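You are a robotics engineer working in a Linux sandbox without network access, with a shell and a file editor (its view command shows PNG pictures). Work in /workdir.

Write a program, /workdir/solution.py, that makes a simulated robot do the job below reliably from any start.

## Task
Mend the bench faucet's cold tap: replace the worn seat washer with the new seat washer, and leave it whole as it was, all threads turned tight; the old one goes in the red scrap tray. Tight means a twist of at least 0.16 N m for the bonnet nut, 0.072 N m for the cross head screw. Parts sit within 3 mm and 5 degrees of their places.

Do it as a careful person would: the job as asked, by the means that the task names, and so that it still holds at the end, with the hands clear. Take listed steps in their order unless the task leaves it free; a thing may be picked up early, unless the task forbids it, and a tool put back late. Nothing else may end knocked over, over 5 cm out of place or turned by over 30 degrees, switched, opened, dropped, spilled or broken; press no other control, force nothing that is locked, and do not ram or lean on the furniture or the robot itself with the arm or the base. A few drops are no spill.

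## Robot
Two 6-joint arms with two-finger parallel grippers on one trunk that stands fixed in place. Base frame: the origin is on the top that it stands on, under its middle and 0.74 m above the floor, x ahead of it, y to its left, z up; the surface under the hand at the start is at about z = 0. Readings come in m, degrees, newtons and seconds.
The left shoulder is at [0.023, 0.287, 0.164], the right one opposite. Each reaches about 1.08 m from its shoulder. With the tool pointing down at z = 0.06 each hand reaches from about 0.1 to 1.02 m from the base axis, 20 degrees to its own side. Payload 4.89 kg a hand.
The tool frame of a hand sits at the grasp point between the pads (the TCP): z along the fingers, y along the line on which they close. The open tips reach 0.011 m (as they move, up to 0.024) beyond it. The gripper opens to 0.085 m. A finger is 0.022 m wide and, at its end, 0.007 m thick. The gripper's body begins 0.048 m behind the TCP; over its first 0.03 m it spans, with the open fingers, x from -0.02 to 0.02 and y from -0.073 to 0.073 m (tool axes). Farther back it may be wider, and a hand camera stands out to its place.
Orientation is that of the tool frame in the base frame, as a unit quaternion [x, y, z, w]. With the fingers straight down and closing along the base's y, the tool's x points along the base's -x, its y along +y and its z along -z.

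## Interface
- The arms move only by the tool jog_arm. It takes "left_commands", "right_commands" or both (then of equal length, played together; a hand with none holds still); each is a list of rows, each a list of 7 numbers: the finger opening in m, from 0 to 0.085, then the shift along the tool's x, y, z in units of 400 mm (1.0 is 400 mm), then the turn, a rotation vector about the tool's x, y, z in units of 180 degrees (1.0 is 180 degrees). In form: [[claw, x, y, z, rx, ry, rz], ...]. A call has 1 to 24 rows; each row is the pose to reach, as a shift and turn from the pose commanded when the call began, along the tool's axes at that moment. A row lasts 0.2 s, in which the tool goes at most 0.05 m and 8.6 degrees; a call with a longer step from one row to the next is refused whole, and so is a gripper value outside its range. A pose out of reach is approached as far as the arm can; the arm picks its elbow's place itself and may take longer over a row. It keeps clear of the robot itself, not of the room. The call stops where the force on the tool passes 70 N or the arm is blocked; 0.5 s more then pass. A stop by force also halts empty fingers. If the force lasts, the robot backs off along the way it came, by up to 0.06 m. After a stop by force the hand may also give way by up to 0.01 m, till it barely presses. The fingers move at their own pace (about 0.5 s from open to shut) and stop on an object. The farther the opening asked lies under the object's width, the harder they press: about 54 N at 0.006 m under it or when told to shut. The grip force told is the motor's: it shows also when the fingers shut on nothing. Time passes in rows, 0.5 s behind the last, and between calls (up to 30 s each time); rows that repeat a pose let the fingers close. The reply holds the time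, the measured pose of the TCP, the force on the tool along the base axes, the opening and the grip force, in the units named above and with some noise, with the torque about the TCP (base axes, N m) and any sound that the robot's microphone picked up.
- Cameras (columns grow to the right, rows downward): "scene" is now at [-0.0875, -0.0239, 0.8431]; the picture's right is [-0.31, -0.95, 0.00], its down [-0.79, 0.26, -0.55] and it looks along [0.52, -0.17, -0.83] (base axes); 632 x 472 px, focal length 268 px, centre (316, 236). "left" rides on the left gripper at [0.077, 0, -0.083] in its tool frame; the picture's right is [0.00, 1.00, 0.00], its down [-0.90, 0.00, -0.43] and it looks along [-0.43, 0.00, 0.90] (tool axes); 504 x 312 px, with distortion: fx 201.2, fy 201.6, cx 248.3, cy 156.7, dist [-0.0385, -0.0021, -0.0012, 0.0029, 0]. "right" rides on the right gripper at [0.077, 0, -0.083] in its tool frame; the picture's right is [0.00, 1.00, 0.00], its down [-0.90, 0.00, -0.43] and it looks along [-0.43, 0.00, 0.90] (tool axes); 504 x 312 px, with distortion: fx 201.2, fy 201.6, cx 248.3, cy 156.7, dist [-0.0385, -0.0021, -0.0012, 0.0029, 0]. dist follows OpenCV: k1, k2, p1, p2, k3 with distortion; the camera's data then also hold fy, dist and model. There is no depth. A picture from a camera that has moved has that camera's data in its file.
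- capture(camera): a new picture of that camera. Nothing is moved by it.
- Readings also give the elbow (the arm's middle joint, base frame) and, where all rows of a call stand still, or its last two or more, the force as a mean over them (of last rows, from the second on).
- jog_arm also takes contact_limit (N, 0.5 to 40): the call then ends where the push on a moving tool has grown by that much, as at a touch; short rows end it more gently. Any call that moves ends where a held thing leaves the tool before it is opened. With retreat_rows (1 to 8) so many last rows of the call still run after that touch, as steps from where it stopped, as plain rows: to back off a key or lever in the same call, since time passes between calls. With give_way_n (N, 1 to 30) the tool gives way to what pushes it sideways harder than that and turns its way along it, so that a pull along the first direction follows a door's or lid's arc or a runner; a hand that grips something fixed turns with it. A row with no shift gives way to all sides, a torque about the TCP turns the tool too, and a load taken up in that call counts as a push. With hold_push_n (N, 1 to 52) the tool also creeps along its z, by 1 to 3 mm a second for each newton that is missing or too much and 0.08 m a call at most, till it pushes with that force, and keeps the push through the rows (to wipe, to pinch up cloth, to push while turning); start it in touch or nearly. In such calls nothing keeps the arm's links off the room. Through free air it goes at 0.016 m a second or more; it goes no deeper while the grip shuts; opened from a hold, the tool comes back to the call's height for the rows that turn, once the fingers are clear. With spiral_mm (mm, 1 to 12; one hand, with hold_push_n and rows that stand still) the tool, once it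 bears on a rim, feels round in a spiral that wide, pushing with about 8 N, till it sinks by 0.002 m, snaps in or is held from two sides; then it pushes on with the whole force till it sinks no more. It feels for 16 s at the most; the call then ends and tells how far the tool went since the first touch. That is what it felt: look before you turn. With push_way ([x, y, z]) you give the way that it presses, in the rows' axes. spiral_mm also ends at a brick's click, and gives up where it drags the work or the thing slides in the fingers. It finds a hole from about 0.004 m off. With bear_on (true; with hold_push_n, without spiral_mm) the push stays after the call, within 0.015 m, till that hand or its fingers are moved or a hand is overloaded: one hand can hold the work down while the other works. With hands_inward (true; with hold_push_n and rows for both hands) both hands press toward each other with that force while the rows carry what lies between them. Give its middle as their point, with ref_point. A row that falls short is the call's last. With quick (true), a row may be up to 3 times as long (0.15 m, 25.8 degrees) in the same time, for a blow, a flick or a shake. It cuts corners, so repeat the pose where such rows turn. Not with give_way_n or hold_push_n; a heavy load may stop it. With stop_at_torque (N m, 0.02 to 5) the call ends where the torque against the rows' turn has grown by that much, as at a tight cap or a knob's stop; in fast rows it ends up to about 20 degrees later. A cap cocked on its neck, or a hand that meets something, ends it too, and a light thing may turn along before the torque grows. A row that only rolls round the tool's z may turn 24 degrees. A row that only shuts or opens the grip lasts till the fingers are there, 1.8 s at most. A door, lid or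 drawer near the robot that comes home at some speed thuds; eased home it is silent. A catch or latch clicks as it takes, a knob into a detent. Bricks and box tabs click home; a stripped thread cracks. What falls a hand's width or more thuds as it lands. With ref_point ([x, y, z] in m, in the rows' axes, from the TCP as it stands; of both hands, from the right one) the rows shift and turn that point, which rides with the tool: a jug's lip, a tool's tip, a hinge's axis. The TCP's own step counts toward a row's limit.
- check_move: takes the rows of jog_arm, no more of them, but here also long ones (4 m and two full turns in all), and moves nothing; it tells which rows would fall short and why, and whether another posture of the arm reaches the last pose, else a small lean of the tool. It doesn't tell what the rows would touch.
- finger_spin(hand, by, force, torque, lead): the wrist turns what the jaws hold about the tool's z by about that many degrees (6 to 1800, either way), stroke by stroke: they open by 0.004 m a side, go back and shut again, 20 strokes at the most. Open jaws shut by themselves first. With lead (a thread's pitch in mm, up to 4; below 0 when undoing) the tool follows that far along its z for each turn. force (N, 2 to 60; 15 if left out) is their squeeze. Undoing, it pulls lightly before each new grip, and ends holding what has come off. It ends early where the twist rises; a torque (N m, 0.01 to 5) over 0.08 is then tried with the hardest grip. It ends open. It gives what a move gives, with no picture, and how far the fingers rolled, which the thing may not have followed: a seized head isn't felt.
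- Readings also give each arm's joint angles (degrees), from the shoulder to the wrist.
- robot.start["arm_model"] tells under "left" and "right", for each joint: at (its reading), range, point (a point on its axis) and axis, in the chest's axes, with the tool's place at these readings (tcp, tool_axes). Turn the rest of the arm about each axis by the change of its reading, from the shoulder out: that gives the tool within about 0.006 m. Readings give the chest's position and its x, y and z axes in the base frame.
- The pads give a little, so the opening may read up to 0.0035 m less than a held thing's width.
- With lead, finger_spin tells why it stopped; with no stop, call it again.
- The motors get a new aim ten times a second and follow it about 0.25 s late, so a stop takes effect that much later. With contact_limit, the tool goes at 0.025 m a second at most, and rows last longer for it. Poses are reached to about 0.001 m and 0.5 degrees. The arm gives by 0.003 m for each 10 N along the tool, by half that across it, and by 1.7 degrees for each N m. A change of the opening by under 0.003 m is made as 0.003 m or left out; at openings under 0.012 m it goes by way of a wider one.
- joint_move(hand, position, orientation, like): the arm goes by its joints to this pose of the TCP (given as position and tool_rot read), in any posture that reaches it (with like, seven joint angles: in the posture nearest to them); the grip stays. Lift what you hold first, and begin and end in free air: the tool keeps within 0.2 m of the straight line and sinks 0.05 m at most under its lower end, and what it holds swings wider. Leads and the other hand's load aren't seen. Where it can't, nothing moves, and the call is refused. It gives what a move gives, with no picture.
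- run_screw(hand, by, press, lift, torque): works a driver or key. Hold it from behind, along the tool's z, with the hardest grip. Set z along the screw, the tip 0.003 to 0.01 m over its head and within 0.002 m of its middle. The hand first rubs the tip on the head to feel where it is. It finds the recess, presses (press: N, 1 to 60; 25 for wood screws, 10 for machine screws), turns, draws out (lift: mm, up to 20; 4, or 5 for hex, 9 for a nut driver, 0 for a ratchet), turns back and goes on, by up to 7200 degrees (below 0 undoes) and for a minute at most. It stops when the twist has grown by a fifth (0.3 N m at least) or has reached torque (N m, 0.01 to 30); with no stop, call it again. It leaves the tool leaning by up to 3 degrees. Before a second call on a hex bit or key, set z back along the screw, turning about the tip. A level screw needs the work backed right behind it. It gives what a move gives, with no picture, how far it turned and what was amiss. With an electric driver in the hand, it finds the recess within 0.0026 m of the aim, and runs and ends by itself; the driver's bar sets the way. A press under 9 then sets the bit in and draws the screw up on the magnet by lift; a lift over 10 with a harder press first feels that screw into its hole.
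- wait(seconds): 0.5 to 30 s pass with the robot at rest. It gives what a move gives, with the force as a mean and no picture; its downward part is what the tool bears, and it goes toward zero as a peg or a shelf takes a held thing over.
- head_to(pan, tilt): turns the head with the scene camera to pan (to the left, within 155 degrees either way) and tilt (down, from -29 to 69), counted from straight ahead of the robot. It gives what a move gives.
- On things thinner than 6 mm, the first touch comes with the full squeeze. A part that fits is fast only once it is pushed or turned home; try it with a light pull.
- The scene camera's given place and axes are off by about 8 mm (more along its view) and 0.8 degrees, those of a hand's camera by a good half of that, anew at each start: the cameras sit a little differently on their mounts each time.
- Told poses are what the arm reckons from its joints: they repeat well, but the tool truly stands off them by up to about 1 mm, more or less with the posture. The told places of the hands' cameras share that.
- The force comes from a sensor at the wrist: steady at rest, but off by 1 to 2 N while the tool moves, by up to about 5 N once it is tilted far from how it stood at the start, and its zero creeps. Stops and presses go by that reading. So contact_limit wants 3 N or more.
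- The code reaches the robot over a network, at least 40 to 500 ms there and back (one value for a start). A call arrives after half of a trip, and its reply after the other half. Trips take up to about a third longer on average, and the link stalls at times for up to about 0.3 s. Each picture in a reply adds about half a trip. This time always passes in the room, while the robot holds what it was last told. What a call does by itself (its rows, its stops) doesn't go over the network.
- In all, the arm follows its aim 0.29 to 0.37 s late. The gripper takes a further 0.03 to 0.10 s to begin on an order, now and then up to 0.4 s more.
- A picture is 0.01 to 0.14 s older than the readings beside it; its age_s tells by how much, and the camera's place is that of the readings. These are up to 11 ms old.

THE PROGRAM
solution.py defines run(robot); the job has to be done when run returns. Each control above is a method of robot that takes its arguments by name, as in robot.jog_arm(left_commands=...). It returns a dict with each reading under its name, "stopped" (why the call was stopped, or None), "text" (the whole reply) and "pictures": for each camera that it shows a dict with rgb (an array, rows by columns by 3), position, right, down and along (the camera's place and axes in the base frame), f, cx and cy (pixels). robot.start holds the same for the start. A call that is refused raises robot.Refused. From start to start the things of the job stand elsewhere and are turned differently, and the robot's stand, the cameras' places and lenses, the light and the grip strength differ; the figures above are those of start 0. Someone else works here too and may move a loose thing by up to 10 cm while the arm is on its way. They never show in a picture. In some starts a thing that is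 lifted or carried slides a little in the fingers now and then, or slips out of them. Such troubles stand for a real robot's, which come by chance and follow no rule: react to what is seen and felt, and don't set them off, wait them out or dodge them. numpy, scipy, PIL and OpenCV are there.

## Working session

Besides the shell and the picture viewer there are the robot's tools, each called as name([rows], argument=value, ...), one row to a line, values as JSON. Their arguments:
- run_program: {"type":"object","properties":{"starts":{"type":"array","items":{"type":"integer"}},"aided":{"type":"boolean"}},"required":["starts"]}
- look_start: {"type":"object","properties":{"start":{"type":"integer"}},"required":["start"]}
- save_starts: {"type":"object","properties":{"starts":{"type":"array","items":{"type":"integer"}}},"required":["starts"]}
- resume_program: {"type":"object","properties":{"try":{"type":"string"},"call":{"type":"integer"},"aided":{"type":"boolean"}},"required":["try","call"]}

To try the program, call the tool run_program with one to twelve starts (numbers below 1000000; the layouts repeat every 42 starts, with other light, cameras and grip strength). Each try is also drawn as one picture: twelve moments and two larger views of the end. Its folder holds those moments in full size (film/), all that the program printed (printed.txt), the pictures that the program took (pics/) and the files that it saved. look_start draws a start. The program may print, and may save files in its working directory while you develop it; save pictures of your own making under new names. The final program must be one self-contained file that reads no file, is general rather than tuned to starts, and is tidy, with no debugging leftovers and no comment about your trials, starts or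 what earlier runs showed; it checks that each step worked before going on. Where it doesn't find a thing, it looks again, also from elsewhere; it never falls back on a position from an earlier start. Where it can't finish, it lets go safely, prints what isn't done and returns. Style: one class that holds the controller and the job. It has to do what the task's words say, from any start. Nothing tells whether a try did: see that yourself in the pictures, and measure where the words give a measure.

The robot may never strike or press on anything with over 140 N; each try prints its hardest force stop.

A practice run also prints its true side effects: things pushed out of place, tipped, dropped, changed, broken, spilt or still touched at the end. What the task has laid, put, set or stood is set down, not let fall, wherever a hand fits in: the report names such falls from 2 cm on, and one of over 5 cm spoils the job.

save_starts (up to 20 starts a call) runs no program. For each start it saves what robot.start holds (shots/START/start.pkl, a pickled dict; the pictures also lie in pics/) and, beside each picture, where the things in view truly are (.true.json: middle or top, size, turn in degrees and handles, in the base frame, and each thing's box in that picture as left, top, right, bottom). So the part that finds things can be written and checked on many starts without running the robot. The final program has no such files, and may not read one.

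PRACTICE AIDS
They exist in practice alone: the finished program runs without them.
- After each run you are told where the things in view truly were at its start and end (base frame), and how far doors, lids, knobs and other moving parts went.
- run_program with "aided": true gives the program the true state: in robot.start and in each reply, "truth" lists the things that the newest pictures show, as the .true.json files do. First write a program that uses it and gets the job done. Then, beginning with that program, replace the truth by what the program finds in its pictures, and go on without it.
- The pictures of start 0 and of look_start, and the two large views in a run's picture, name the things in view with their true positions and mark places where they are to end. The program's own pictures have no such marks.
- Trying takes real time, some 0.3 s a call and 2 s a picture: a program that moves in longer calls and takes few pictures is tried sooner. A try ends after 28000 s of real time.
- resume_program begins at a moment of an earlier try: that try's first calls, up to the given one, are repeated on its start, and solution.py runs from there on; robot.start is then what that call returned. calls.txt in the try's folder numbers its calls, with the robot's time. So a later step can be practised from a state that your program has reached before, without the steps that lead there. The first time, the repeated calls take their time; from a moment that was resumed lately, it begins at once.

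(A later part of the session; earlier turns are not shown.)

```bash
cd /workdir && sed -n 420,860p core.py
```

```text
        return "short" not in self.robot.check_move(**{self.hand + "_commands": self.rows_to(poses).tolist()})["text"]

    def carry_height(self):
        return FAUCET_TOP + 0.03 + (self.held.hang if self.held else FINGER_REACH)

    def route(self, goal, *onward):
        """Corners of a clear way to the goal, up, across and down, and on from there. None if there is none."""
        level = self.carry_height()
        above = lambda pose: shifted(pose, up=max(0, level - pose[2]))
        drawn_back = shifted(self.pose, back=0.05)
        starts = [[above(self.pose)]] + [[drawn_back, above(drawn_back)]] * int(abs(self.pose[4]) > 14)
        detours = [[pose_at(LOOKOUT[self.hand][:2] + np.array(shift), level + 0.02, (self.pose[3] + goal[3]) / 2)]
                   for shift in ((0.02, 0), (0.02, -0.2 * SIDE[self.hand]))]
        ways = []
        for start, detour in product(starts[::-1], [[]] + detours):
            corners = [*start, *detour, above(goal), goal, *onward]
            poses = np.concatenate([np.linspace(a, b, 9)[1:] for a, b in zip(corners, corners[1:])])
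            ways.append((min(MARGIN, self.clearance(self.hand, poses).min()) - 0.003 * len(detour), corners))
        ways.sort(key=lambda way: -way[0])
        return next((corners for room, corners in ways if room > 0 and self.reaches(corners)), None)

    def travel(self, goal):
        """Goes to a pose in free air over the top of everything on the bench."""
        sweep = np.linspace(self.pose, np.r_[self.pose[:3], goal[3:]], 13)
        cramped = abs(goal[3] - self.pose[3]) > 10 and not self.clears_open_fingers(sweep)
        if cramped or distance(goal, self.pose) > 0.015 or abs(goal[4] - self.pose[4]) > 2:
            corners = self.route(goal)
            if not corners:
                raise RuntimeError(f"the {self.hand} arm has no clear way")
            for corner in corners[:-1]:
                if np.abs(corner - self.pose).max() > 0.002 and np.abs(corner - goal).max() > 0:
                    self.move(corner)
        elif abs(goal[4]) < 1:
            self.turn_to(goal[3])
        self.move(goal)

    def look_from(self, pose):
        """Goes as far down toward a pose as the wide open fingers stay off the room."""
        column = [shifted(pose, up=up) for up in np.linspace(0.12, 0, 7)]
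        self.open_wide()
        self.travel([column[0], *takewhile(self.clears_open_fingers, column)][-1])

    def hand_over(self):
        """Puts the working hand to rest and brings the other to its lookout."""
        self.travel(np.array(LOOKOUT[self.hand], float))
        self.move(np.array(REST[self.hand], float))
        self.control(OTHER[self.hand])
        self.move(np.array(LOOKOUT[self.hand], float))

    def use(self, hand):
        if hand != self.hand:
            self.hand_over()
        if hand not in self.camera_error:
            self.calibrate_camera()

    def room_at(self, place, lean=0):
        """The worker's clearances over this place on the bench, at one yaw after another."""
        middle = self.heading(self.worker, place)
        poses = np.array([pose_at(place, 0.022, middle + turn, lean) for turn in range(-150, 151, 50)])
        return self.clearance_above(self.worker, poses)

    def is_empty(self, place, part, spacing=0.056):
        """Whether this place is so far from other parts and nearly as far from the mat's edges."""
        others = [other.foot for key, other in self.loose.items() if key is not part]
        return (distance(self.off_mat, place).min() > spacing - 0.02
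                and all(distance(place, foot) > spacing for foot in others))

    def is_free(self, place, part):
        """Whether the worker can turn its hand all round a part at this place."""
        return distance(self.free, place).min() < 0.014 and self.is_empty(place, part)

    def free_spots(self):
        """Empty places where the worker has room: the roomy ones first, by their distance from the tap."""
        spots = sorted(self.free, key=lambda spot: distance(spot, self.tap))
        return (spot for spacing in (0.075, 0.064) for spot in spots if self.is_empty(spot, self.held, spacing))

    def passing_spots(self):
        """The free spots, and then other empty places where the worker can at least take a part over."""
        yield from self.free_spots()
        spots = [spot for spot in self.mat[::3] if self.is_empty(spot, self.held)]
        rooms = np.array([max(self.room_at(spot, lean).max() for lean in (0, 25)) for spot in spots])
        yield from (spots[k] for k in np.argsort(-rooms) if rooms[k] > MARGIN)

    # ------------------------------------------------------------------ seeing

    def snap(self):
        """A picture from the working hand, with colour layers that are zero on the bench's mat."""
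        picture = dict(self.robot.capture(camera=self.hand)["pictures"][self.hand])
        logs = np.log(cv2.GaussianBlur(picture["rgb"].astype(np.float32), (0, 0), 0.7) + 4)
        layers = np.dstack([logs[..., 0] - logs[..., 1], logs[..., 2] - logs[..., 1], logs.mean(2)])
        if self.hand not in self.tint:
            bench = layers[:len(layers) * 3 // 5].reshape(-1, 3)
            greenest = np.median(bench[bench[:, 0] < np.percentile(bench[:, 0], 40)], 0)
            self.tint[self.hand] = np.median(bench[abs(bench - greenest)[:, :2].max(1) < 0.1], 0)
        picture["layers"] = layers - self.tint[self.hand]
        picture["error"] = self.camera_error.get(self.hand, np.zeros(6))
        picture["loose"] = dict(self.loose)
        return picture

    @staticmethod
    def camera(picture):
        """Place and axes (as rows) of a picture's camera, corrected for how it sits on its mount."""
        axes = np.array([picture["right"], picture["down"], picture["along"]])
        error = picture["error"]
        return picture["position"] + error[:3] @ axes, Rotation.from_rotvec(error[3:]).as_matrix() @ axes

    def project(self, picture, places):
        """Pixels (column, row) of places in the base frame."""
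        eye, axes = self.camera(picture)
        seen = (places - eye) @ axes.T
        x, y = np.moveaxis(seen[..., :2] / np.maximum(seen[..., 2:], 1e-3), -1, 0)
        k1, k2, p1, p2, k3 = picture["dist"]
        r2 = np.minimum(x * x + y * y, 3)
        scale = 1 + r2 * (k1 + r2 * (k2 + r2 * k3))
        return np.stack([picture["cx"] + picture["f"] * (x * scale + 2 * p1 * x * y + p2 * (r2 + 2 * x * x)),
                         picture["cy"] + picture["fy"] * (y * scale + p1 * (r2 + 2 * y * y) + 2 * p2 * x * y)], -1)

    def sample(self, picture, layers, places):
        """What three layers of a picture hold at a grid of places; not a number where it doesn't show them."""
        pixels = self.project(picture, places).astype(np.float32)
        return cv2.remap(layers, pixels, None, cv2.INTER_LINEAR, borderValue=(np.nan,) * 3)

    def blot_out(self, picture, image, base, height):
        """Sets an image of the picture to zero where it shows an upright body over these places."""
        body = np.r_[base, base + height * UP]
        in_front = body[(body - picture["position"]) @ picture["along"] > 0.02]
        if len(in_front):
            cv2.fillConvexPoly(image, cv2.convexHull(self.project(picture, in_front).astype(np.int32)), 0)
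        return image

    def plan_view(self, picture, centre, height, half, cell):
        """The picture redrawn from above on a level plane: the cells' places and masks by colour."""
        places = plane(centre, height, half, cell)
        red, blue, light = np.moveaxis(self.sample(picture, picture["layers"], places), -1, 0)
        odd = (abs(red) > 0.16) | (abs(blue) > 0.2) | (abs(light + 0.25) > 0.8)
        return {"places": places, "cell": cell, "light": np.nan_to_num(light, nan=-3.0), "brown": red - blue,
                "warm": np.nan_to_num(red),
                "mat": (abs(red) < 0.12) & (abs(blue) < 0.14) & (abs(light + 0.17) < 0.73),
                "wood": (red - blue > 0.3) & (abs(red - 0.42) < 0.28) & (abs(blue + 0.37) < 0.33) & (light > -0.75),
                "shown": ~np.isnan(light),
                "odd": odd,
                "pale": odd & (light > -0.7),
                "brass": blue < -0.5,
                "blue": blue - red > 0.5,
                "red": (red > 0.65) & (blue > -0.3),
                "yellow": (blue < -0.75) & (red < 0.7)}

    @staticmethod
    def blobs(view, mask, least):
        """The mask's patches that are at least so wide, measured in metres."""
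        found, cell, corner = [], view["cell"], view["places"][0, 0]
        for contour in cv2.findContours(mask.astype(np.uint8), cv2.RETR_EXTERNAL, cv2.CHAIN_APPROX_SIMPLE)[0]:
            outline = np.ascontiguousarray(contour[:, :, ::-1])
            _, (first, second), angle = cv2.minAreaRect(outline)
            if min(first, second) * cell >= least:
                moments = cv2.moments(cv2.convexHull(outline))
                centre = corner + np.array([moments["m10"], moments["m01"], 0]) * cell / moments["m00"]
                found.append(Blob(centre, (min(first, second) + 1) * cell, (max(first, second) + 1) * cell,
                                  angle + 90 * (second > first), cv2.contourArea(outline) / (first * second)))
        return found

    def cap_blobs(self, view, colour):
        return [blob for blob in self.blobs(view, view[colour], 0.016)
                if blob.short < 0.029 and blob.long < 0.04 and blob.fill > 0.6]

    def find_caps(self, picture):
        """The blue and the red cap, known by their size and their distance from each other."""
        view = self.plan_view(picture, (0.33, 0), CAP_HEIGHT, (0.25, 0.55), 0.001)
        pairs = [(blue.centre, red.centre) for blue in self.cap_blobs(view, "blue")
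                 for red in self.cap_blobs(view, "red") if abs(distance(blue.centre, red.centre) - TAP_SPACING) < 0.01]
        return min(pairs, key=lambda pair: abs(distance(*pair) - TAP_SPACING), default=None)

    def find_driver(self, picture, near=(0.33, 0), half=(0.3, 0.75), cell=0.0015):
        """Middle of the driver's yellow handle; what looks yellow on the faucet is a reflection."""
        view = self.plan_view(picture, near, DRIVER.foot + DRIVER.sight, half, cell)
        faucet = self.tap - TAP_SPACING / 2 * unit(self.tap_yaw)
        blobs = [blob for blob in self.blobs(view, view["yellow"], 0.009)
                 if blob.short < 0.045 and blob.long < 0.13 and distance(blob.centre, faucet) > 0.19]
        return max(blobs, key=lambda blob: blob.short * blob.long).centre if blobs else None

    def find_tray(self, picture):
        view = self.plan_view(picture, (0.33, 0), TRAY_RIM, (0.33, 0.8), 0.002)
        misfit = lambda blob: max(abs(blob.short - TRAY_SIZE[0]), abs(blob.long - TRAY_SIZE[1]))
        return min((blob for blob in self.blobs(view, view["red"], 0.07) if misfit(blob) < 0.025 and blob.fill > 0.85),
                   key=misfit, default=None)

    def dark_spots(self, view, size):
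        """Lone dark patches about so wide on mat, wood or tray, darkest first, each with how brown it is."""
        cells = size / view["cell"]
        smooth = ndimage.gaussian_filter(view["light"], cells / 5.6)
        ring = np.round(1.1 * cells * unit(np.arange(0, 360, 22.5))[:, :2]).astype(int)
        around = lambda layer: np.array([np.roll(layer, shift, (0, 1)) for shift in ring])
        contrast = around(smooth).min(0) - smooth
        peaks = (contrast > 0.3) & (contrast == ndimage.maximum_filter(contrast, int(1.5 * cells)))
        peaks &= around(view["wood"] | view["mat"] | view["red"]).mean(0) > 0.7
        for peak in sorted(map(tuple, np.argwhere(peaks)), key=lambda peak: -contrast[peak]):
            dark = view["light"] < smooth[peak] + 0.6 * contrast[peak]
            dark &= distance(view["places"], view["places"][peak]) < 1.1 * size
            for blob in self.blobs(view, dark, 0.5 * size):
                if blob.long < 1.55 * size:
                    yield blob, np.median(view["brown"][dark])

    def stands_alone(self, part, picture, seen):
        """Whether what a picture shows at this point is neither an open finger nor one of the other things."""
        column, row = self.project(picture, seen) - [picture["cx"], picture["cy"]]
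        if row > 0.2 * picture["f"] and abs(column) > 0.35 * picture["f"]:
            return False
        eye = self.camera(picture)[0]
        low, *sight = eye + (seen - eye) * (np.r_[0.01, 0.05:0.15:0.01][:, None] - eye[2]) / (seen[2] - eye[2])
        others = [(place.foot, other.width * (1.3 if other.looks == part.looks else 0.8))
                  for other, place in self.loose.items() if other is not part]
        others += [(self.driver, 0.04), ((0, 0), 0.08)] + [(place, 0.1) for place in self.base.values()]
        others += [(place, 0.015) for place in self.ruled_out()]
        return self.room.query(sight)[0].min() > 0.02 and all(distance(low, at) > radius for at, radius in others)

    def find_washer(self, part, picture, near, half, cell, bias):
        """A black washer, on the board or beside it.

        At the board's edge a positive bias favours its lying on the board, a negative one on the mat.
        """
        view = self.plan_view(picture, near, 0.01, half, cell)
        eye = self.camera(picture)[0]
        patches = ndimage.label(ndimage.binary_opening(view["wood"], iterations=round(0.003 / cell)))[0]
        for blob, brown in self.dark_spots(view, part.width):
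            if blob.short < 0.0105 or brown > 0.8 or not self.stands_alone(part, picture, blob.centre):
                continue
            middles = part.sight + np.array([[0], [BOARD_TOP]])
            low, high = eye + (blob.centre - eye) * (middles - eye[2]) / (0.01 - eye[2]) - part.sight * UP
            near = (patches > 0) & (distance(view["places"], low) < 0.045)
            board = view["places"][near]
            if len(board) > 20:
                nearest = patches[near] == patches[near][np.argmin(distance(board, low))]
                hull = cv2.convexHull(board[nearest, :2].astype(np.float32))
                inside = sum(cv2.pointPolygonTest(hull, tuple(place[:2]), True) for place in (low, high))
                if inside + 0.007 + bias > 0:
                    return Place(high)
            return Place(low, edge=board[::max(1, len(board) // 1500)])
        return None

    def find_part(self, part, picture, near, half=0.14, cell=0.0005, bias=0.0):
        """The place of a loose part: of the whole, lone patches of its size, the one nearest to near."""
        picture = {**picture, "layers": self.blot_out(picture, picture["layers"].copy(), self.plinth(0.002), PLINTH[2])}
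        if not part.looks:
            return self.find_washer(part, picture, near, half, cell, bias)
        view = self.plan_view(picture, near, part.sight, half, cell)
        border = ~ndimage.binary_erosion(view["shown"], iterations=round(0.003 / cell))
        steps, (least, most) = round(0.002 / cell), sorted([part.width, part.length])
        for colour in part.looks:
            mask = ndimage.binary_opening(ndimage.binary_closing(view[colour], iterations=steps), iterations=steps)
            patches = ndimage.label(mask)[0]
            blobs = [blob for blob in self.blobs(view, ~np.isin(patches, patches[border]) & mask, 0.5 * least)
                     if blob.short < 1.5 * part.width and 0.6 * part.width < blob.long < 1.8 * most
                     and self.stands_alone(part, picture, blob.centre)]
            if blobs:
                blob = min(blobs, key=lambda blob: distance(blob.centre, near))
                return Place(blob.centre * [1, 1, 0], blob.angle)
        return None

    def on_faucet(self, places):
        """Coordinates along and across the faucet, from its middle."""
        offsets = places - self.tap
        return offsets @ unit(self.tap_yaw) + TAP_SPACING / 2, offsets @ unit(self.tap_yaw + 90)

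    def plinth(self, spare=0.0):
        """Places on the bench all over the faucet's base, and so far beyond it."""
        along, across = np.meshgrid(*(np.linspace(-1, 1, int(half / 0.003)) * (half + spare) for half in PLINTH[:2]))
        return (self.tap + (along.reshape(-1, 1) - TAP_SPACING / 2) * unit(self.tap_yaw)
                + across.reshape(-1, 1) * unit(self.tap_yaw + 90))

    def change(self, first, picture):
        """For each pixel 1 if it shows something new, -1 if the same as at first or a shadow, 0 if it tells nothing."""
        now = picture["layers"] - np.median(picture["layers"] - first["layers"], (0, 1))
        low, high = (bound(first["layers"], (4, 4, 1)) for bound in (ndimage.minimum_filter, ndimage.maximum_filter))
        new = ((now < low - [0.07, 0.07, 0.3]) | (now > high + [0.07, 0.07, 0.17])).any(-1)
        votes = np.where(new, 1, -1).astype(np.float32) * (np.maximum(now, high)[..., 2] > -0.9)
        known = [(self.tap + 0.08 * UP, 0.07, 0.024), (self.driver * [1, 1, 0] + STAND_TOP * UP, 0.1, 0.022)]
        known += [(place.foot, part.length, np.hypot(part.width, part.length) / 2 + 0.008)
                  for part, place in chain(first["loose"].items(), self.loose.items())]
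        for foot, height, radius in known:
            self.blot_out(picture, votes, foot + radius * unit(np.arange(0, 360, 30)), height)
        return votes

    def ground(self):
        """The bench as a grid of places at the height of the mat, the board or the faucet's steps."""
        middle, half, cell = BENCH
        views = (self.plan_view(first, middle, BOARD_TOP, half, cell) for first in self.first_pictures[self.hand])
        board = ndimage.binary_fill_holes(sum(1 * view["wood"] - view["mat"] for view in views) > 0)
        places = plane(middle, BOARD_TOP * board, half, cell)
        along, across = self.on_faucet(places)
        for length, width, height in (PLINTH, DECK):
            places[(abs(along) < length + 0.002) & (abs(across) < width + 0.002), 2] = height
        places[np.hypot(np.maximum(0, abs(along) - TAP_SPACING / 2), across) < PLATE_RADIUS, 2] = NUT.foot
        return places

    def find_change(self, part):
        """The rough place of a part: what is new on the bench or the deck since the first pictures.

        The screw shows less than any thing that was only nudged, so for it just a small, lone patch counts.
        """
        self.use(next(iter(self.first_pictures), self.hand))
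        firsts, places = self.first_pictures[self.hand], self.ground()
        levels, middles = places[..., 2], places + min(part.width, part.length) / 2 * UP
        pictures = self.look_round([first["pose"] for first in firsts])
        votes = np.nan_to_num([self.sample(picture, self.change(first, picture), middles)
                               for first, picture in zip(firsts, pictures)])
        lead = np.maximum(votes, votes / 2).sum(0).clip(0) * (levels <= DECK[2]) * (distance(places, self.tap) < 0.45)
        for place in self.ruled_out():
            lead[distance(places, place) < 0.02] = 0
        smooth = ndimage.gaussian_filter(lead, 0.3 * np.sqrt(part.width * part.length) / BENCH[2])
        peaks = np.argwhere((smooth > 0.6) & (smooth == ndimage.maximum_filter(smooth, 41)))
        for peak in sorted(map(tuple, peaks), key=lambda peak: -smooth[peak]):
            away = distance(places, places[peak])
            near = away < 0.8 * max(part.width, part.length)
            if part is not SCREW or smooth[~near & (away < 0.03)].max() < 0.3 * smooth[peak]:
                near &= abs(levels - levels[peak]) < 0.02
                foot = np.r_[np.average(places[near, :2], 0, lead[near] + 1e-9), levels[peak]]
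                return Place(foot, None, places[(levels > foot[2]) & (away < 0.06)][::3], True)
        raise NotSeen(part.name)

    def find_screw(self, near):
        """The head of the screw as it lies on the open mat, and the heading from there to its tip."""
        view = self.plan_view(self.snap(), near, SCREW.sight, 0.025, 0.0002)
        steel = view["warm"] > np.median(view["warm"]) + 0.12
        head = view["places"].reshape(-1, 3)[ndimage.distance_transform_edt(steel).argmax()]
        shank = view["places"][steel & (abs(distance(view["places"], head) - 0.01) < 0.0035)] - head
        if len(shank) > 100:
            return Place(head * [1, 1, 0], np.degrees(np.arctan2(*shank.mean(0)[1::-1])))
        return None

    def failed_yaws(self, place):
        return [yaw for foot, yaw in self.misses if distance(foot, place) < 0.02]

    def ruled_out(self):
        """Places where the fingers have come up empty three times."""
        return [foot for foot, _ in self.misses if len(self.failed_yaws(foot)) > 2]

    def search_part(self, part, pictures=()):
        """Finds a loose part by its looks or by what has changed; that comes first for one that was dropped.

        A place that was ruled out counts again when there is no other.
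        """
        self.loose.pop(part, None)
        ways = [lambda: self.search(lambda picture: self.find_part(part, picture, *BENCH), part.name, pictures),
                lambda: self.find_change(part)]
        for way in ways[::-1] if part in [SCREW, *self.dropped] else ways:
            with suppress(NotSeen):
                self.loose[part] = way()
                return
        doubtful = [foot for foot in self.ruled_out() if len(self.failed_yaws(foot)) < 6]
        if not doubtful:
            raise NotSeen(part.name)
        self.loose[part] = Place(doubtful[-1], rough=True)

    def find_stand_hole(self, near):
        view = self.plan_view(self.snap(), near, STAND_TOP, 0.03, 0.0003)
        holes = [blob.centre for blob, _ in self.dark_spots(view, 0.007)]
        return min(holes, key=lambda hole: distance(hole, near), default=None)

    def find_grip_ends(self):
        """Where along the tool's z the camera sees the two ends of the held driver's yellow grip."""
        picture = self.snap()
        side, down, along = (np.array(picture[axis]) for axis in ("right", "down", "along"))
        x, z = -0.9 * down - 0.43 * along, 0.9 * along - 0.43 * down
        levels = np.arange(-0.04, 0.085, 0.0001)
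        line = picture["position"] + (0.015 - CAMERA[0]) * x + (levels[:, None, None] - CAMERA[2]) * z
        band = line + np.linspace(-0.004, 0.004, 9)[:, None] * side
        strip = self.sample(picture, picture["rgb"].astype(np.float32), band)
        slope = ndimage.gaussian_filter1d(strip.mean(1) @ [0.5, 0.5, -1], 10, order=1)
        return levels[[np.argmax(slope * (levels < 0.005)), np.argmin(slope * (levels > 0.005))]]

    def search(self, find, what, pictures=()):
        """Looks in these pictures, then from one lookout after another, until find sees the thing."""
        for picture in chain(pictures, map(self.look_out, islice(self.lookout_shifts, len(LOOKOUT_SHIFTS)))):
            found = find(picture)
            if found is not None:
                return found
        raise NotSeen(what)

    def look_out(self, shift):
        lookout = np.array(LOOKOUT[self.hand], float) + [shift[0], shift[1] * SIDE[self.hand], 0, 0, shift[2]]
        if self.route(lookout):
            self.travel(lookout)
        return self.snap()

    def look_round(self, poses):
        self.open_wide()
        pictures = []
        for pose in poses:
            self.travel(pose)
            pictures.append({**self.snap(), "pose": pose})
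        return pictures

    def round_tap(self):
        """Poses to look from all round the tap, drawn toward the hand's own side if its arm lacks room there."""
        for share in (0, 0.1, 0.2, 0.3):
            middle = self.tap[:2] + share * (LOOKOUT[self.hand][:2] - self.tap[:2])
            yaws = sorted(self.yaws_at(middle, self.tap_yaw, 90))
            poses = [pose_at(middle, 0.33, yaw) for yaw in yaws[::-1]] + [pose_at(middle, 0.23, yaw) for yaw in yaws]
            if self.clearance(self.hand, poses).min() > 2 * MARGIN:
                break
        return poses

    def sight_caps(self):
        """Takes the first pictures round the tap. Gives each cap seen: picture, 0 if cold or 1 if hot, pixel."""
        self.first_pictures[self.hand] = self.look_round(self.round_tap())
        sightings = []
        for picture, (number, colour) in product(self.first_pictures[self.hand], enumerate(("blue", "red"))):
            place = self.tap - number * TAP_SPACING * unit(self.tap_yaw)
            for blob in self.cap_blobs(self.plan_view(picture, place, CAP_HEIGHT, 0.035, 0.0004), colour)[:1]:
                sightings.append((picture, number, self.project(picture, blob.centre)))
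        return sightings

    def calibrate_camera(self):
        """Learns from the two caps how the camera sits, and where the taps are."""
        for _ in range(3):
            sightings = self.sight_caps()
            seen = np.bincount([number for _, number, _ in sightings], minlength=2)
            if seen.max() >= 4:
                break
            self.note_taps(*self.search(self.find_caps, "faucet"))
        else:
            raise RuntimeError("the caps are not to be seen from near by")

        def misfit(guess):
            places = np.column_stack([guess[6:].reshape(2, 2), [CAP_HEIGHT] * 2])
            errors = [self.project({**picture, "error": guess[:6]}, places[number]) - pixel
                      for picture, number, pixel in sightings]
            return np.r_[np.ravel(errors) / 0.6, guess[:3] / 0.004, guess[3:6] / 0.007]

        guess = np.r_[np.zeros(6), self.tap[:2], (self.tap - TAP_SPACING * unit(self.tap_yaw))[:2]]
        fit = least_squares(misfit, guess, x_scale=0.003, loss="soft_l1").x
        self.camera_error[self.hand] = fit[:6]
        self.first_pictures[self.hand] = [{**first, "error": fit[:6]} for first in self.first_pictures[self.hand]]
        if seen.min() >= 2:
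            self.note_taps(fit[6:8], fit[8:10])

    def note_taps(self, cold, hot):
        self.tap = np.array([cold[0], cold[1], 0])
        self.tap_yaw = np.degrees(np.arctan2(cold[1] - hot[1], cold[0] - hot[0]))

    def map_room(self, pictures):
```

```bash
cd /workdir && sed -n 860,1270p core.py
```

```text
    def map_room(self, pictures):
        """Finds the side wall and the free mat, and stacks points where things stand."""
        cell = 0.01
        views = [self.plan_view(picture, (0.42, 0.05), 0.0, (0.35, 0.9), cell / 2) for picture in pictures]
        mat, wood, red = (ndimage.binary_opening(np.any([view[colour] for view in views], 0), iterations=2)[::2, ::2]
                          for colour in ("mat", "wood", "red"))
        places = views[0]["places"][::2, ::2]
        self.wall = places[0, mat.sum(0) >= 5, 1].max() + cell
        self.off_mat = places[~mat]
        self.mat = places[ndimage.distance_transform_edt(np.pad(mat, 1))[1:-1, 1:-1] * cell > 0.035][::2]
        patches = ndimage.label(wood)[0]
        board = np.isin(patches, patches[wood & (distance(places, self.driver) < 0.06)])
        low = mat | ndimage.binary_fill_holes(board) | (places[..., 0] < 0.16)
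        tall = ndimage.binary_opening(~low & ~red & (places[..., 0] > 0.38), np.ones((7, 7)))
        behind_front = places[..., 0] - np.maximum.accumulate(places[..., 0] * ~tall)
        heights = np.minimum(0.27, 2.7 * np.maximum(cell * (ndimage.distance_transform_edt(~low) - 1), behind_front))
        along, across = self.on_faucet(places)
        known = (abs(along) < 0.17) & (abs(across) < 0.1) | (distance(places, self.tray.centre) < 0.1)
        heights[known] = 0.02 * ~low[known]
        in_tray = [abs((places - self.tray.centre) @ unit(self.tray.angle + turn)) < size / 2 - 0.008
                   for turn, size in zip((90, 0), TRAY_SIZE)]
        heights[np.all(in_tray, 0)] = 0
        heights[(abs(along) < DECK[0] + cell) & (abs(across) < DECK[1] + cell)] = DECK[2] - 0.002
        spout = [(-0.1 * k, -0.115 * k) for k in np.linspace(0, 1, 17)]
        for a, b in [(TAP_SPACING / 2, 0), (-TAP_SPACING / 2, 0)] + spout:
            heights[np.hypot(along - a, across - b) < (0.008 if b else 0.018)] = FAUCET_TOP
        heights[distance(places, self.driver) < 0.018] = FAUCET_TOP
        tops = (places + heights[..., None] * UP).reshape(-1, 3)
        points = (tops - np.arange(0, 0.27, 0.02)[:, None, None] * UP).reshape(-1, 3)
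        self.room = cKDTree(points[points[:, 2] > 0.012])

    # ------------------------------------------------------------ handling parts

    def open_wide(self):
        self.gap[self.hand] = OPEN

    def over_tap(self, part, yaw, up=0.0):
        return pose_at(self.tap, part.foot + part.hang + up, yaw)

    def hover_over_tap(self, yaw):
        self.travel(pose_at(self.tap, self.carry_height(), yaw))

    def note_axis(self):
        """Shut on something fixed, the hand is drawn onto the tap's axis along the closing line."""
        self.axis_touches = self.axis_touches[-5:] + [(self.measured_axes()[:2, 1], self.reading("position")[:2])]
        lines = np.array([line for line, _ in self.axis_touches] + list(0.3 * np.eye(2)))
        offsets = [line @ (place - self.tap[:2]) for line, place in self.axis_touches] + [0, 0]
        self.tap = self.tap + [*np.linalg.lstsq(lines, np.array(offsets), rcond=None)[0], 0]

    def grip_at_tap(self, part, yaw):
        self.hover_over_tap(yaw)
        self.open_for(part)
        self.settle(pose_at(self.tap, FAUCET_TOP + 0.003 + FINGER_REACH, yaw))
        if not self.feel(self.over_tap(part, yaw), force=6):
            raise Missed(f"something is in the way of the fingers at the {part.name}")
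        self.settle(self.over_tap(part, yaw))
        if not self.close_on(part) or self.reading("finger_gap") < min(part.width, part.length) - 0.0035:
            self.open_for(part)
            raise Missed(f"the {part.name} is not on the tap")

    def pull_free(self):
        """Draws the held part up off the tap, with no more force than it may take. False if it stays."""
        start, force = self.height(), self.held.pull
        for pull in np.r_[np.arange(28, force, 9), force]:
            self.follow(np.r_[self.pose[:2], start + pull * GIVE, self.pose[3:]], step=0.001)
            if self.height() > start + 0.6 * pull * GIVE and self.reading("force")[2] > -min(12, 0.6 * pull):
                return self.feel(np.r_[self.pose[:2], FAUCET_TOP + self.held.hang, self.pose[3:]], 12)
        self.relax()
        return False

    def set_down(self, pose):
        """Lowers the held part until the bench takes it, and lets go. Gives the pose where it did."""
        part = self.held
        self.travel(shifted(pose, up=0.025))
        if self.feel(shifted(pose, up=-0.006), step=0.002):
            raise RuntimeError(f"the {part.name} met nothing to stand on")
        pose = self.measured_pose()
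        self.open_for(part)
        self.move(shifted(pose, up=0.05), step=0.015)
        return pose

    def note_parked(self, part, pose):
        self.parked[part] = pose_at(pose, part.hang, pose[3])
        self.loose[part] = Place(pose[:3] * [1, 1, 0])

    def park(self):
        """Stands the held part on a free spot of the mat."""
        part = self.held
        self.fitted_yaw.setdefault(part, self.pose[3])
        for spot in self.free_spots():
            pose = pose_at(spot, part.hang, self.yaws_at(spot, self.pose[3], 15, near=self.pose[3])[0])
            if self.route(pose):
                return self.note_parked(part, self.set_down(pose))
        raise RuntimeError(f"there is no room for the {part.name}")

    def pick_up(self, part):
        """Takes a part in the way that it was held before if it still stands where it was put, else afresh."""
        pose = self.parked.pop(part, None)
        if pose is not None:
            self.look_from(shifted(pose, up=0.06))
            seen = self.find_part(part, self.snap(), pose[:2])
            self.loose[part] = seen or self.loose[part]
            if seen and distance(seen.foot, pose) < 0.009:
                self.open_for(part)
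                self.settle(shifted(pose, up=0.05))
                if self.feel(pose, force=5):
                    self.settle(pose)
                    self.close_on(part)
                if not self.holds_round_sides(part):
                    self.let_be(part)
        if not self.held:
            self.take_loose(part)
        del self.loose[part]
        self.rise(0.03)

    def lower_onto_tap(self, part, seat):
        """Lowers the held part to its seat, feeling round the axis for the way in. False if there is none.

        A part that stops too high may only have slid in the fingers; setting it on its rim tells which it is.
        """
        fit, yaw = FITS[part], seat[3]
        self.travel(pose_at(seat, self.carry_height(), *seat[3:]))
        rings = [radius * unit(yaw + turn) for radius in (0.001, 0.002) for turn in np.arange(0, 360, 0.06 / radius)]
        slack = fit.slack
        for trial, shift in enumerate([np.zeros(3)] * 2 + rings):
            if trial % 6 == 1 and fit.sink:
                slack = self.touch_down(seat + [*(0.005 * unit(yaw + 90)), 0, 0], fit.clear) - fit.sink
                self.move(shifted(self.pose, up=0.006))
            self.touch_down(seat + [*shift, 0, 0], fit.clear)
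            if fit.shove:
                self.bear(fit.shove)
                self.bear(2)
            if self.height() - seat[2] < slack:
                return True
            self.move(shifted(self.pose, up=0.006))
        return False

    def put_on_tap(self, part, yaw):
        for _ in range(3):
            if self.lower_onto_tap(part, self.over_tap(part, yaw)):
                return
            self.take_afresh(part)
        raise RuntimeError(f"the {part.name} doesn't go into its place")

    def press_on(self, part):
        """Lets go and presses on the part's top with the fingertips. Gives how far that stands over its place."""
        fit = FITS[part]
        top = pose_at(self.tap, fit.top + FINGER_REACH, self.pose[3])
        self.open_for(part)
        self.move(shifted(top, up=0.014), step=0.015)
        self.set_fingers(fit.spread)
        standing = self.touch_down(top, 0.014)
        for push in (fit.push, 1.25 * fit.push) if fit.push and standing < 0.006 else ():
            self.follow(shifted(self.pose, up=-min(push * GIVE + max(0, standing), MOST_PUSH * GIVE)), step=0.002)
            self.bear(3)
            standing = self.height() - top[2]
            if standing < 0.001:
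                break
        self.rise(0.012)
        return standing

    def press_home(self, part):
        """True if the part is on the tap, and down as far as it belongs."""
        return -0.0028 < self.press_on(part) < 0.0016

    # ------------------------------------------------------------- loose parts

    @staticmethod
    def pinch(foot, yaws, lean, pad):
        """Poses with the fingertips just over the ground, and a part at this offset along the pads' width."""
        sine, axes = np.sin(np.radians(lean)), frame([(0, 0, 0, yaw, lean) for yaw in yaws])
        tips = foot + (0.0015 + FINGER_HALF_WIDTH * abs(sine) + pad * sine) * UP - pad * axes[..., 0]
        return np.column_stack([tips - FINGER_REACH * axes[..., 2], yaws, np.full(len(yaws), lean)])

    def loose_grips(self, part):
        """Poses that hold a loose part, and their costs: dear are leaning, neighbours and yaws that have failed."""
        foot, angle, edge, _ = self.loose[part]
        room = self.room.data[self.room.query_ball_point(foot, 0.06)]
        plinth = self.plinth()
        around = [edge, room[room[:, 2] > foot[2]], plinth[(distance(plinth, foot) < 0.06) & (foot[2] < PLINTH[2])]]
        around += [place.foot + other.width / 2 * unit(np.arange(0, 360, 30))
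                   for other, place in self.loose.items() if other is not part]
        around = np.concatenate(around) - foot
        yaws = np.arange(-240.0, 241, 10)
        ahead = around @ unit(yaws).T
        across = abs(around @ unit(yaws + 90).T) - max(part.width, part.length) / 2 - 0.016
        askew = 0 if angle is None else 4 * np.sin(np.radians((1 if part is CARTRIDGE else 2) * (yaws - angle))) ** 2
        askew += sum(30 * np.cos(np.radians(yaws - yaw)) ** 4 for yaw in self.failed_yaws(foot))
        poses, costs = [], []
        for lean in (0, 15, -15, 25, -25, 35, 45, 55):
            sine, cosine = np.sin(np.radians(lean)), np.cos(np.radians(lean))
            middle = -np.sign(lean) * min(FINGER_HALF_WIDTH, 0.005 + 0.00012 * abs(lean))
            pads = np.clip(middle + np.array([0, 0.004, -0.004, 0.007, -0.007]), -FINGER_HALF_WIDTH, FINGER_HALF_WIDTH)
            beside = abs(ahead - pads[:, None, None] * cosine) - FINGER_HALF_WIDTH * cosine - 0.008 * abs(sine)
            spare = np.maximum(beside, across).min(1, initial=0.006)
            cost = 100 * abs(pads - middle)[:, None] - 250 * spare + 5 * (spare < 0.0015) + 10 * (spare < -0.002)
            poses.append(self.pinch(foot, yaws, lean, pads[cost.argmin(0), None]))
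            costs.append(cost.min(0) + askew + 1.5 * (lean != 0) + abs(lean) / 25)
        return np.concatenate(poses), np.concatenate(costs)

    def grip_choices(self, part):
        """For each hand the grips that its arm has room for, best first; the better hand comes first."""
        poses, costs = self.loose_grips(part)
        change, choices = abs(poses[:, 3:] - self.pose[3:]), []
        foot = self.loose[part].foot
        helping = 50 if self.is_free(foot, part) or distance(foot, self.passed) < 0.02 else 4
        for hand in SIDE:
            clearance = self.clearance_above(hand, poses)
            cost = costs + helping * (hand != self.worker) + 2 * (hand != self.hand) - 30 * np.minimum(clearance, 0.07)
            cost += 500 * np.maximum(0, MARGIN - clearance) + change.sum(1) / 300 + (change.max(1) > 3)
            order = [k for k in np.argsort(cost) if clearance[k] > LEAST_MARGIN]
            if order:
                choices.append((cost[order[0]], hand, poses[order]))
        return [choice[1:] for choice in sorted(choices, key=lambda choice: choice[0])]

    def plan_grip(self, part):
        """Changes to the hand that takes a loose part best, and gives the pose."""
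        for hand, poses in self.grip_choices(part):
            self.use(hand)
            for pose in poses[:40]:
                if self.route(shifted(pose, back=0.06), pose):
                    return pose
        raise RuntimeError(f"no hand can reach the {part.name}")

    def look_closely(self, part):
        """The place of the part under the hand. A rough place stands unless the picture betters it."""
        place = self.loose[part]
        bias = (0.0, 0.008, -0.008)[len(self.failed_yaws(place.foot)) % 3]
        seen = self.find_part(part, self.snap(), place.foot, bias=bias)
        if not place.rough:
            return seen
        agrees = seen and seen.foot[2] == place.foot[2] and distance(seen.foot, place.foot) < 0.025
        return place._replace(foot=seen.foot, angle=seen.angle) if agrees else place

    def shut_at(self, part, pose, back):
        """Feels its way down, then along the fingers to the pose, and shuts. If that gives no grip, goes back again."""
        spare, level = max(0, part.length - part.width) + 0.015, self.pose[2]
        self.open_for(part, spare)
        with suppress(OutOfReach):
            if self.feel(shifted(pose, back=back), force=6):
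                self.settle(shifted(pose, back=back))
                self.feel(pose)
        if np.linalg.norm(self.reading("position") - pose[:3]) > 0.004 or not self.close_on(part):
            self.open_for(part, spare)
            self.move(shifted(self.measured_pose(), back=back), step=0.015)
            self.rise(max(0, level - self.pose[2]))

    def grip_loose(self, part):
        """Shuts a hand on a loose part, wherever and however it lies."""
        looks = 0
        for _ in range(24):
            pose, before = self.plan_grip(part), self.loose[part]
            back = 0.06 + max(0, before.foot[2] - BOARD_TOP)
            self.look_from(shifted(pose, back=back))
            seen = self.look_closely(part)
            if not seen:
                self.search_part(part)
                if distance(self.loose[part].foot, before.foot) < 0.015:
                    self.loose[part] = self.loose[part]._replace(rough=True)
                looks = 0
                continue
            self.loose[part], hand = seen, self.hand
            looks = 1 + looks * (distance(seen.foot, before.foot) < 0.02)
            looked_from, pose = pose, self.plan_grip(part)
            changed = distance(pose, looked_from) > 0.012 or any(abs(pose - looked_from)[3:] > 10)
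            if hand != self.hand or changed and looks < 3:
                continue
            if changed:
                self.look_from(shifted(pose, back=back))
            self.shut_at(part, pose, back - 0.005)
            if self.held:
                self.misses = []
                return
            self.misses, looks = self.misses + [(seen.foot, pose[3])], 0
            if seen.rough:
                self.search_part(part)
        raise RuntimeError(f"the {part.name} can't be gripped")

    def shift_loose(self, lean, turn=0):
        """Carries the part just gripped to a free spot and sets it down at this lean. Gives the hand's yaw there."""
        part, held = self.held, self.measured_pose()
        middle = min(part.width, part.length) / 2 * UP
        offset = (self.loose[part].foot + middle - held[:3]) @ frame(held)
        self.move(shifted(held, up=0.008, back=0.01), step=0.005)
        for spot in self.passing_spots():
            poses = np.array([np.r_[spot + middle + 0.001 * UP - frame((0, 0, 0, yaw, lean)) @ offset, yaw, lean]
                              for yaw in self.yaws_at(spot, held[3], 30, near=held[3] + turn)])
            for pose in poses[self.clearance_above(self.hand, poses) > (MARGIN if lean < 60 else LEAST_MARGIN)]:
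                if self.route(pose):
                    self.set_down(pose)
                    self.loose[part], self.passed = Place(spot), spot
                    self.rise(0.13 * (lean > 60), step=0.04)
                    return pose[3]
        raise RuntimeError(f"there is no room for the {part.name}")

    def round_at(self, part, pose):
        """Shuts again at this pose, which centres the part along the closing line. True if on its round sides."""
        self.open_for(part, np.hypot(part.width, part.length) - part.width + 0.022)
        self.turn_to(pose[3])
        self.settle(pose)
        self.close_on(part)
        return self.holds_round_sides(part)

    def take_loose(self, part):
        """Ends with the worker holding the part upright and centred between its fingers."""
        for _ in range(8):
            self.grip_loose(part)
            pose, foot = self.measured_pose(), self.loose[part].foot
            if self.hand != self.worker or abs(pose[4]) > 2 or not self.is_free(foot, part):
                self.shift_loose(pose[4])
                continue
            self.loose[part] = Place(pose[:3] * [1, 1, 0])
            yaws = [self.yaws_at(pose, pose[3] + turn, 180, near=pose[3])[0] for turn in (90, 0, 135, 45)]
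            if part is CARTRIDGE and self.upend_cartridge(*yaws[:2]):
                continue
            round_at = lambda yaws: [yaw for yaw in yaws if self.round_at(part, pose_at(pose, part.hang, yaw))]
            sides = round_at(yaws[:2]) or round_at(yaws[2:])
            if len(sides) == 2 and (part is not NUT or self.find_flats(NUT)):
                return
            self.let_be(part)
            if len(sides) == 1:
                self.upend(part, sides[0])
        raise RuntimeError(f"the {part.name} can't be stood upright")

    def find_flats(self, part):
        """Shuts on a six-sided part, at other yaws if need be, until the pads lie on two flats."""
        pose = self.pose
        for turn in (0, 20, -20, 40):
            self.open_for(part)
            self.turn_to(pose[3] + turn)
            if not self.close_on(part) or self.reading("finger_gap") < part.width + 0.0005:
                return self.held is not None
        return True

    def let_be(self, part):
        self.open_for(part, 0.04)
        self.rise(0.06)

    def upend_cartridge(self, aside, across):
        """Looks along the last grip's closing line to see which way the brass stem points. False if that is up."""
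        foot = self.loose[CARTRIDGE].foot
        self.let_be(CARTRIDGE)
        self.turn_to(aside)
        view = self.plan_view(self.snap(), foot, 0.005, 0.025, 0.0005)
        stem = np.median(view["places"][view["brown"] > np.percentile(view["brown"], 97)], 0) - foot
        if abs(stem @ unit(aside)) > 0.008:
            self.feel(pose_at(foot, CARTRIDGE.hang, aside))
            return False
        yaw = across + 180 * (stem @ unit(across) > 0)
        self.loose[CARTRIDGE] = Place(foot + (stem @ unit(yaw) + 0.014) * unit(yaw))
        self.upend(CARTRIDGE, yaw)
        return True

    def upend(self, part, yaw):
        """Takes a part by its round sides and tips it by a quarter turn, the end on the camera's side going up."""
        foot, pad = self.loose[part].foot, min(0, part.length / 2 - 0.0115)
        for lean in (-15, 0) if part.width > 0.02 else (0,):
            pose = self.pinch(foot, [self.nearest_yaw(foot, yaw)], lean, pad)[0]
            if self.route(shifted(pose, up=0.05), pose):
                self.travel(shifted(pose, up=0.05))
                self.open_for(part, 0.03)
                if self.feel(pose) and self.close_on(part):
                    return self.shift_loose(66)
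                self.let_be(part)
        return yaw

    def take_afresh(self, part):
        """Puts the held part down and takes it again; a cap, nut or handle that has tumbled is turned over."""
        self.park()
        yaw = self.parked.pop(part)[3]
        if part in self.dropped and part in (CAP, NUT, HANDLE):
            self.upend(part, self.upend(part, yaw))
        self.pick_up(part)

    def retrieve(self, part):
        """Finds a part that has slipped out, back on the tap or on the bench, and stands it on the mat."""
        self.loose.pop(part, None)
        self.open_for(part)
        self.rise(0.04)
        with suppress(Missed):
            if distance(self.pose, self.tap) < 0.1 and part is NUT:
                self.take_off_nut()
            elif distance(self.pose, self.tap) < 0.1:
                self.take_off(part)
        if part not in self.loose:
            self.search_part(part)
        self.lay_ready(part)

    def take_screw(self):
        """Moves the lying screw onto the open mat and takes it by its head, its tip away from the camera."""
        for _ in range(6):
            self.grip_loose(SCREW)
            yaw = self.shift_loose(self.pose[4], turn=60)
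            self.use(self.worker)
            self.open_wide()
            seen = self.loose[SCREW]._replace(angle=yaw)
            for _ in range(3):
                yaw = self.nearest_yaw(seen.foot, seen.angle)
                self.travel(pose_at(seen.foot + 0.02 * unit(yaw), 0.06, yaw))
                seen = self.find_screw(seen.foot) or seen
            if abs((seen.angle - yaw + 180) % 360 - 180) < 6:
                self.shut_at(SCREW, self.pinch(seen.foot, [yaw], 0, SCREW_HEAD[0])[0], 0.03)
                if self.held:
                    del self.loose[SCREW]
                    return self.rise(0.03)
        raise RuntimeError("the screw can't be taken by its head")

    def screw_seat(self):
        """The roomiest pose that has the held screw upright in the handle, the fingers' edge on the handle's top."""
        poses = np.array([(0, 0, 0, yaw, SCREW_LEAN) for yaw in self.yaws_at(self.tap, 0, 10)])
        poses[:, :3] = self.tap + (HANDLE_TOP + 0.0045) * UP - frame(poses) @ SCREW_HEAD
```

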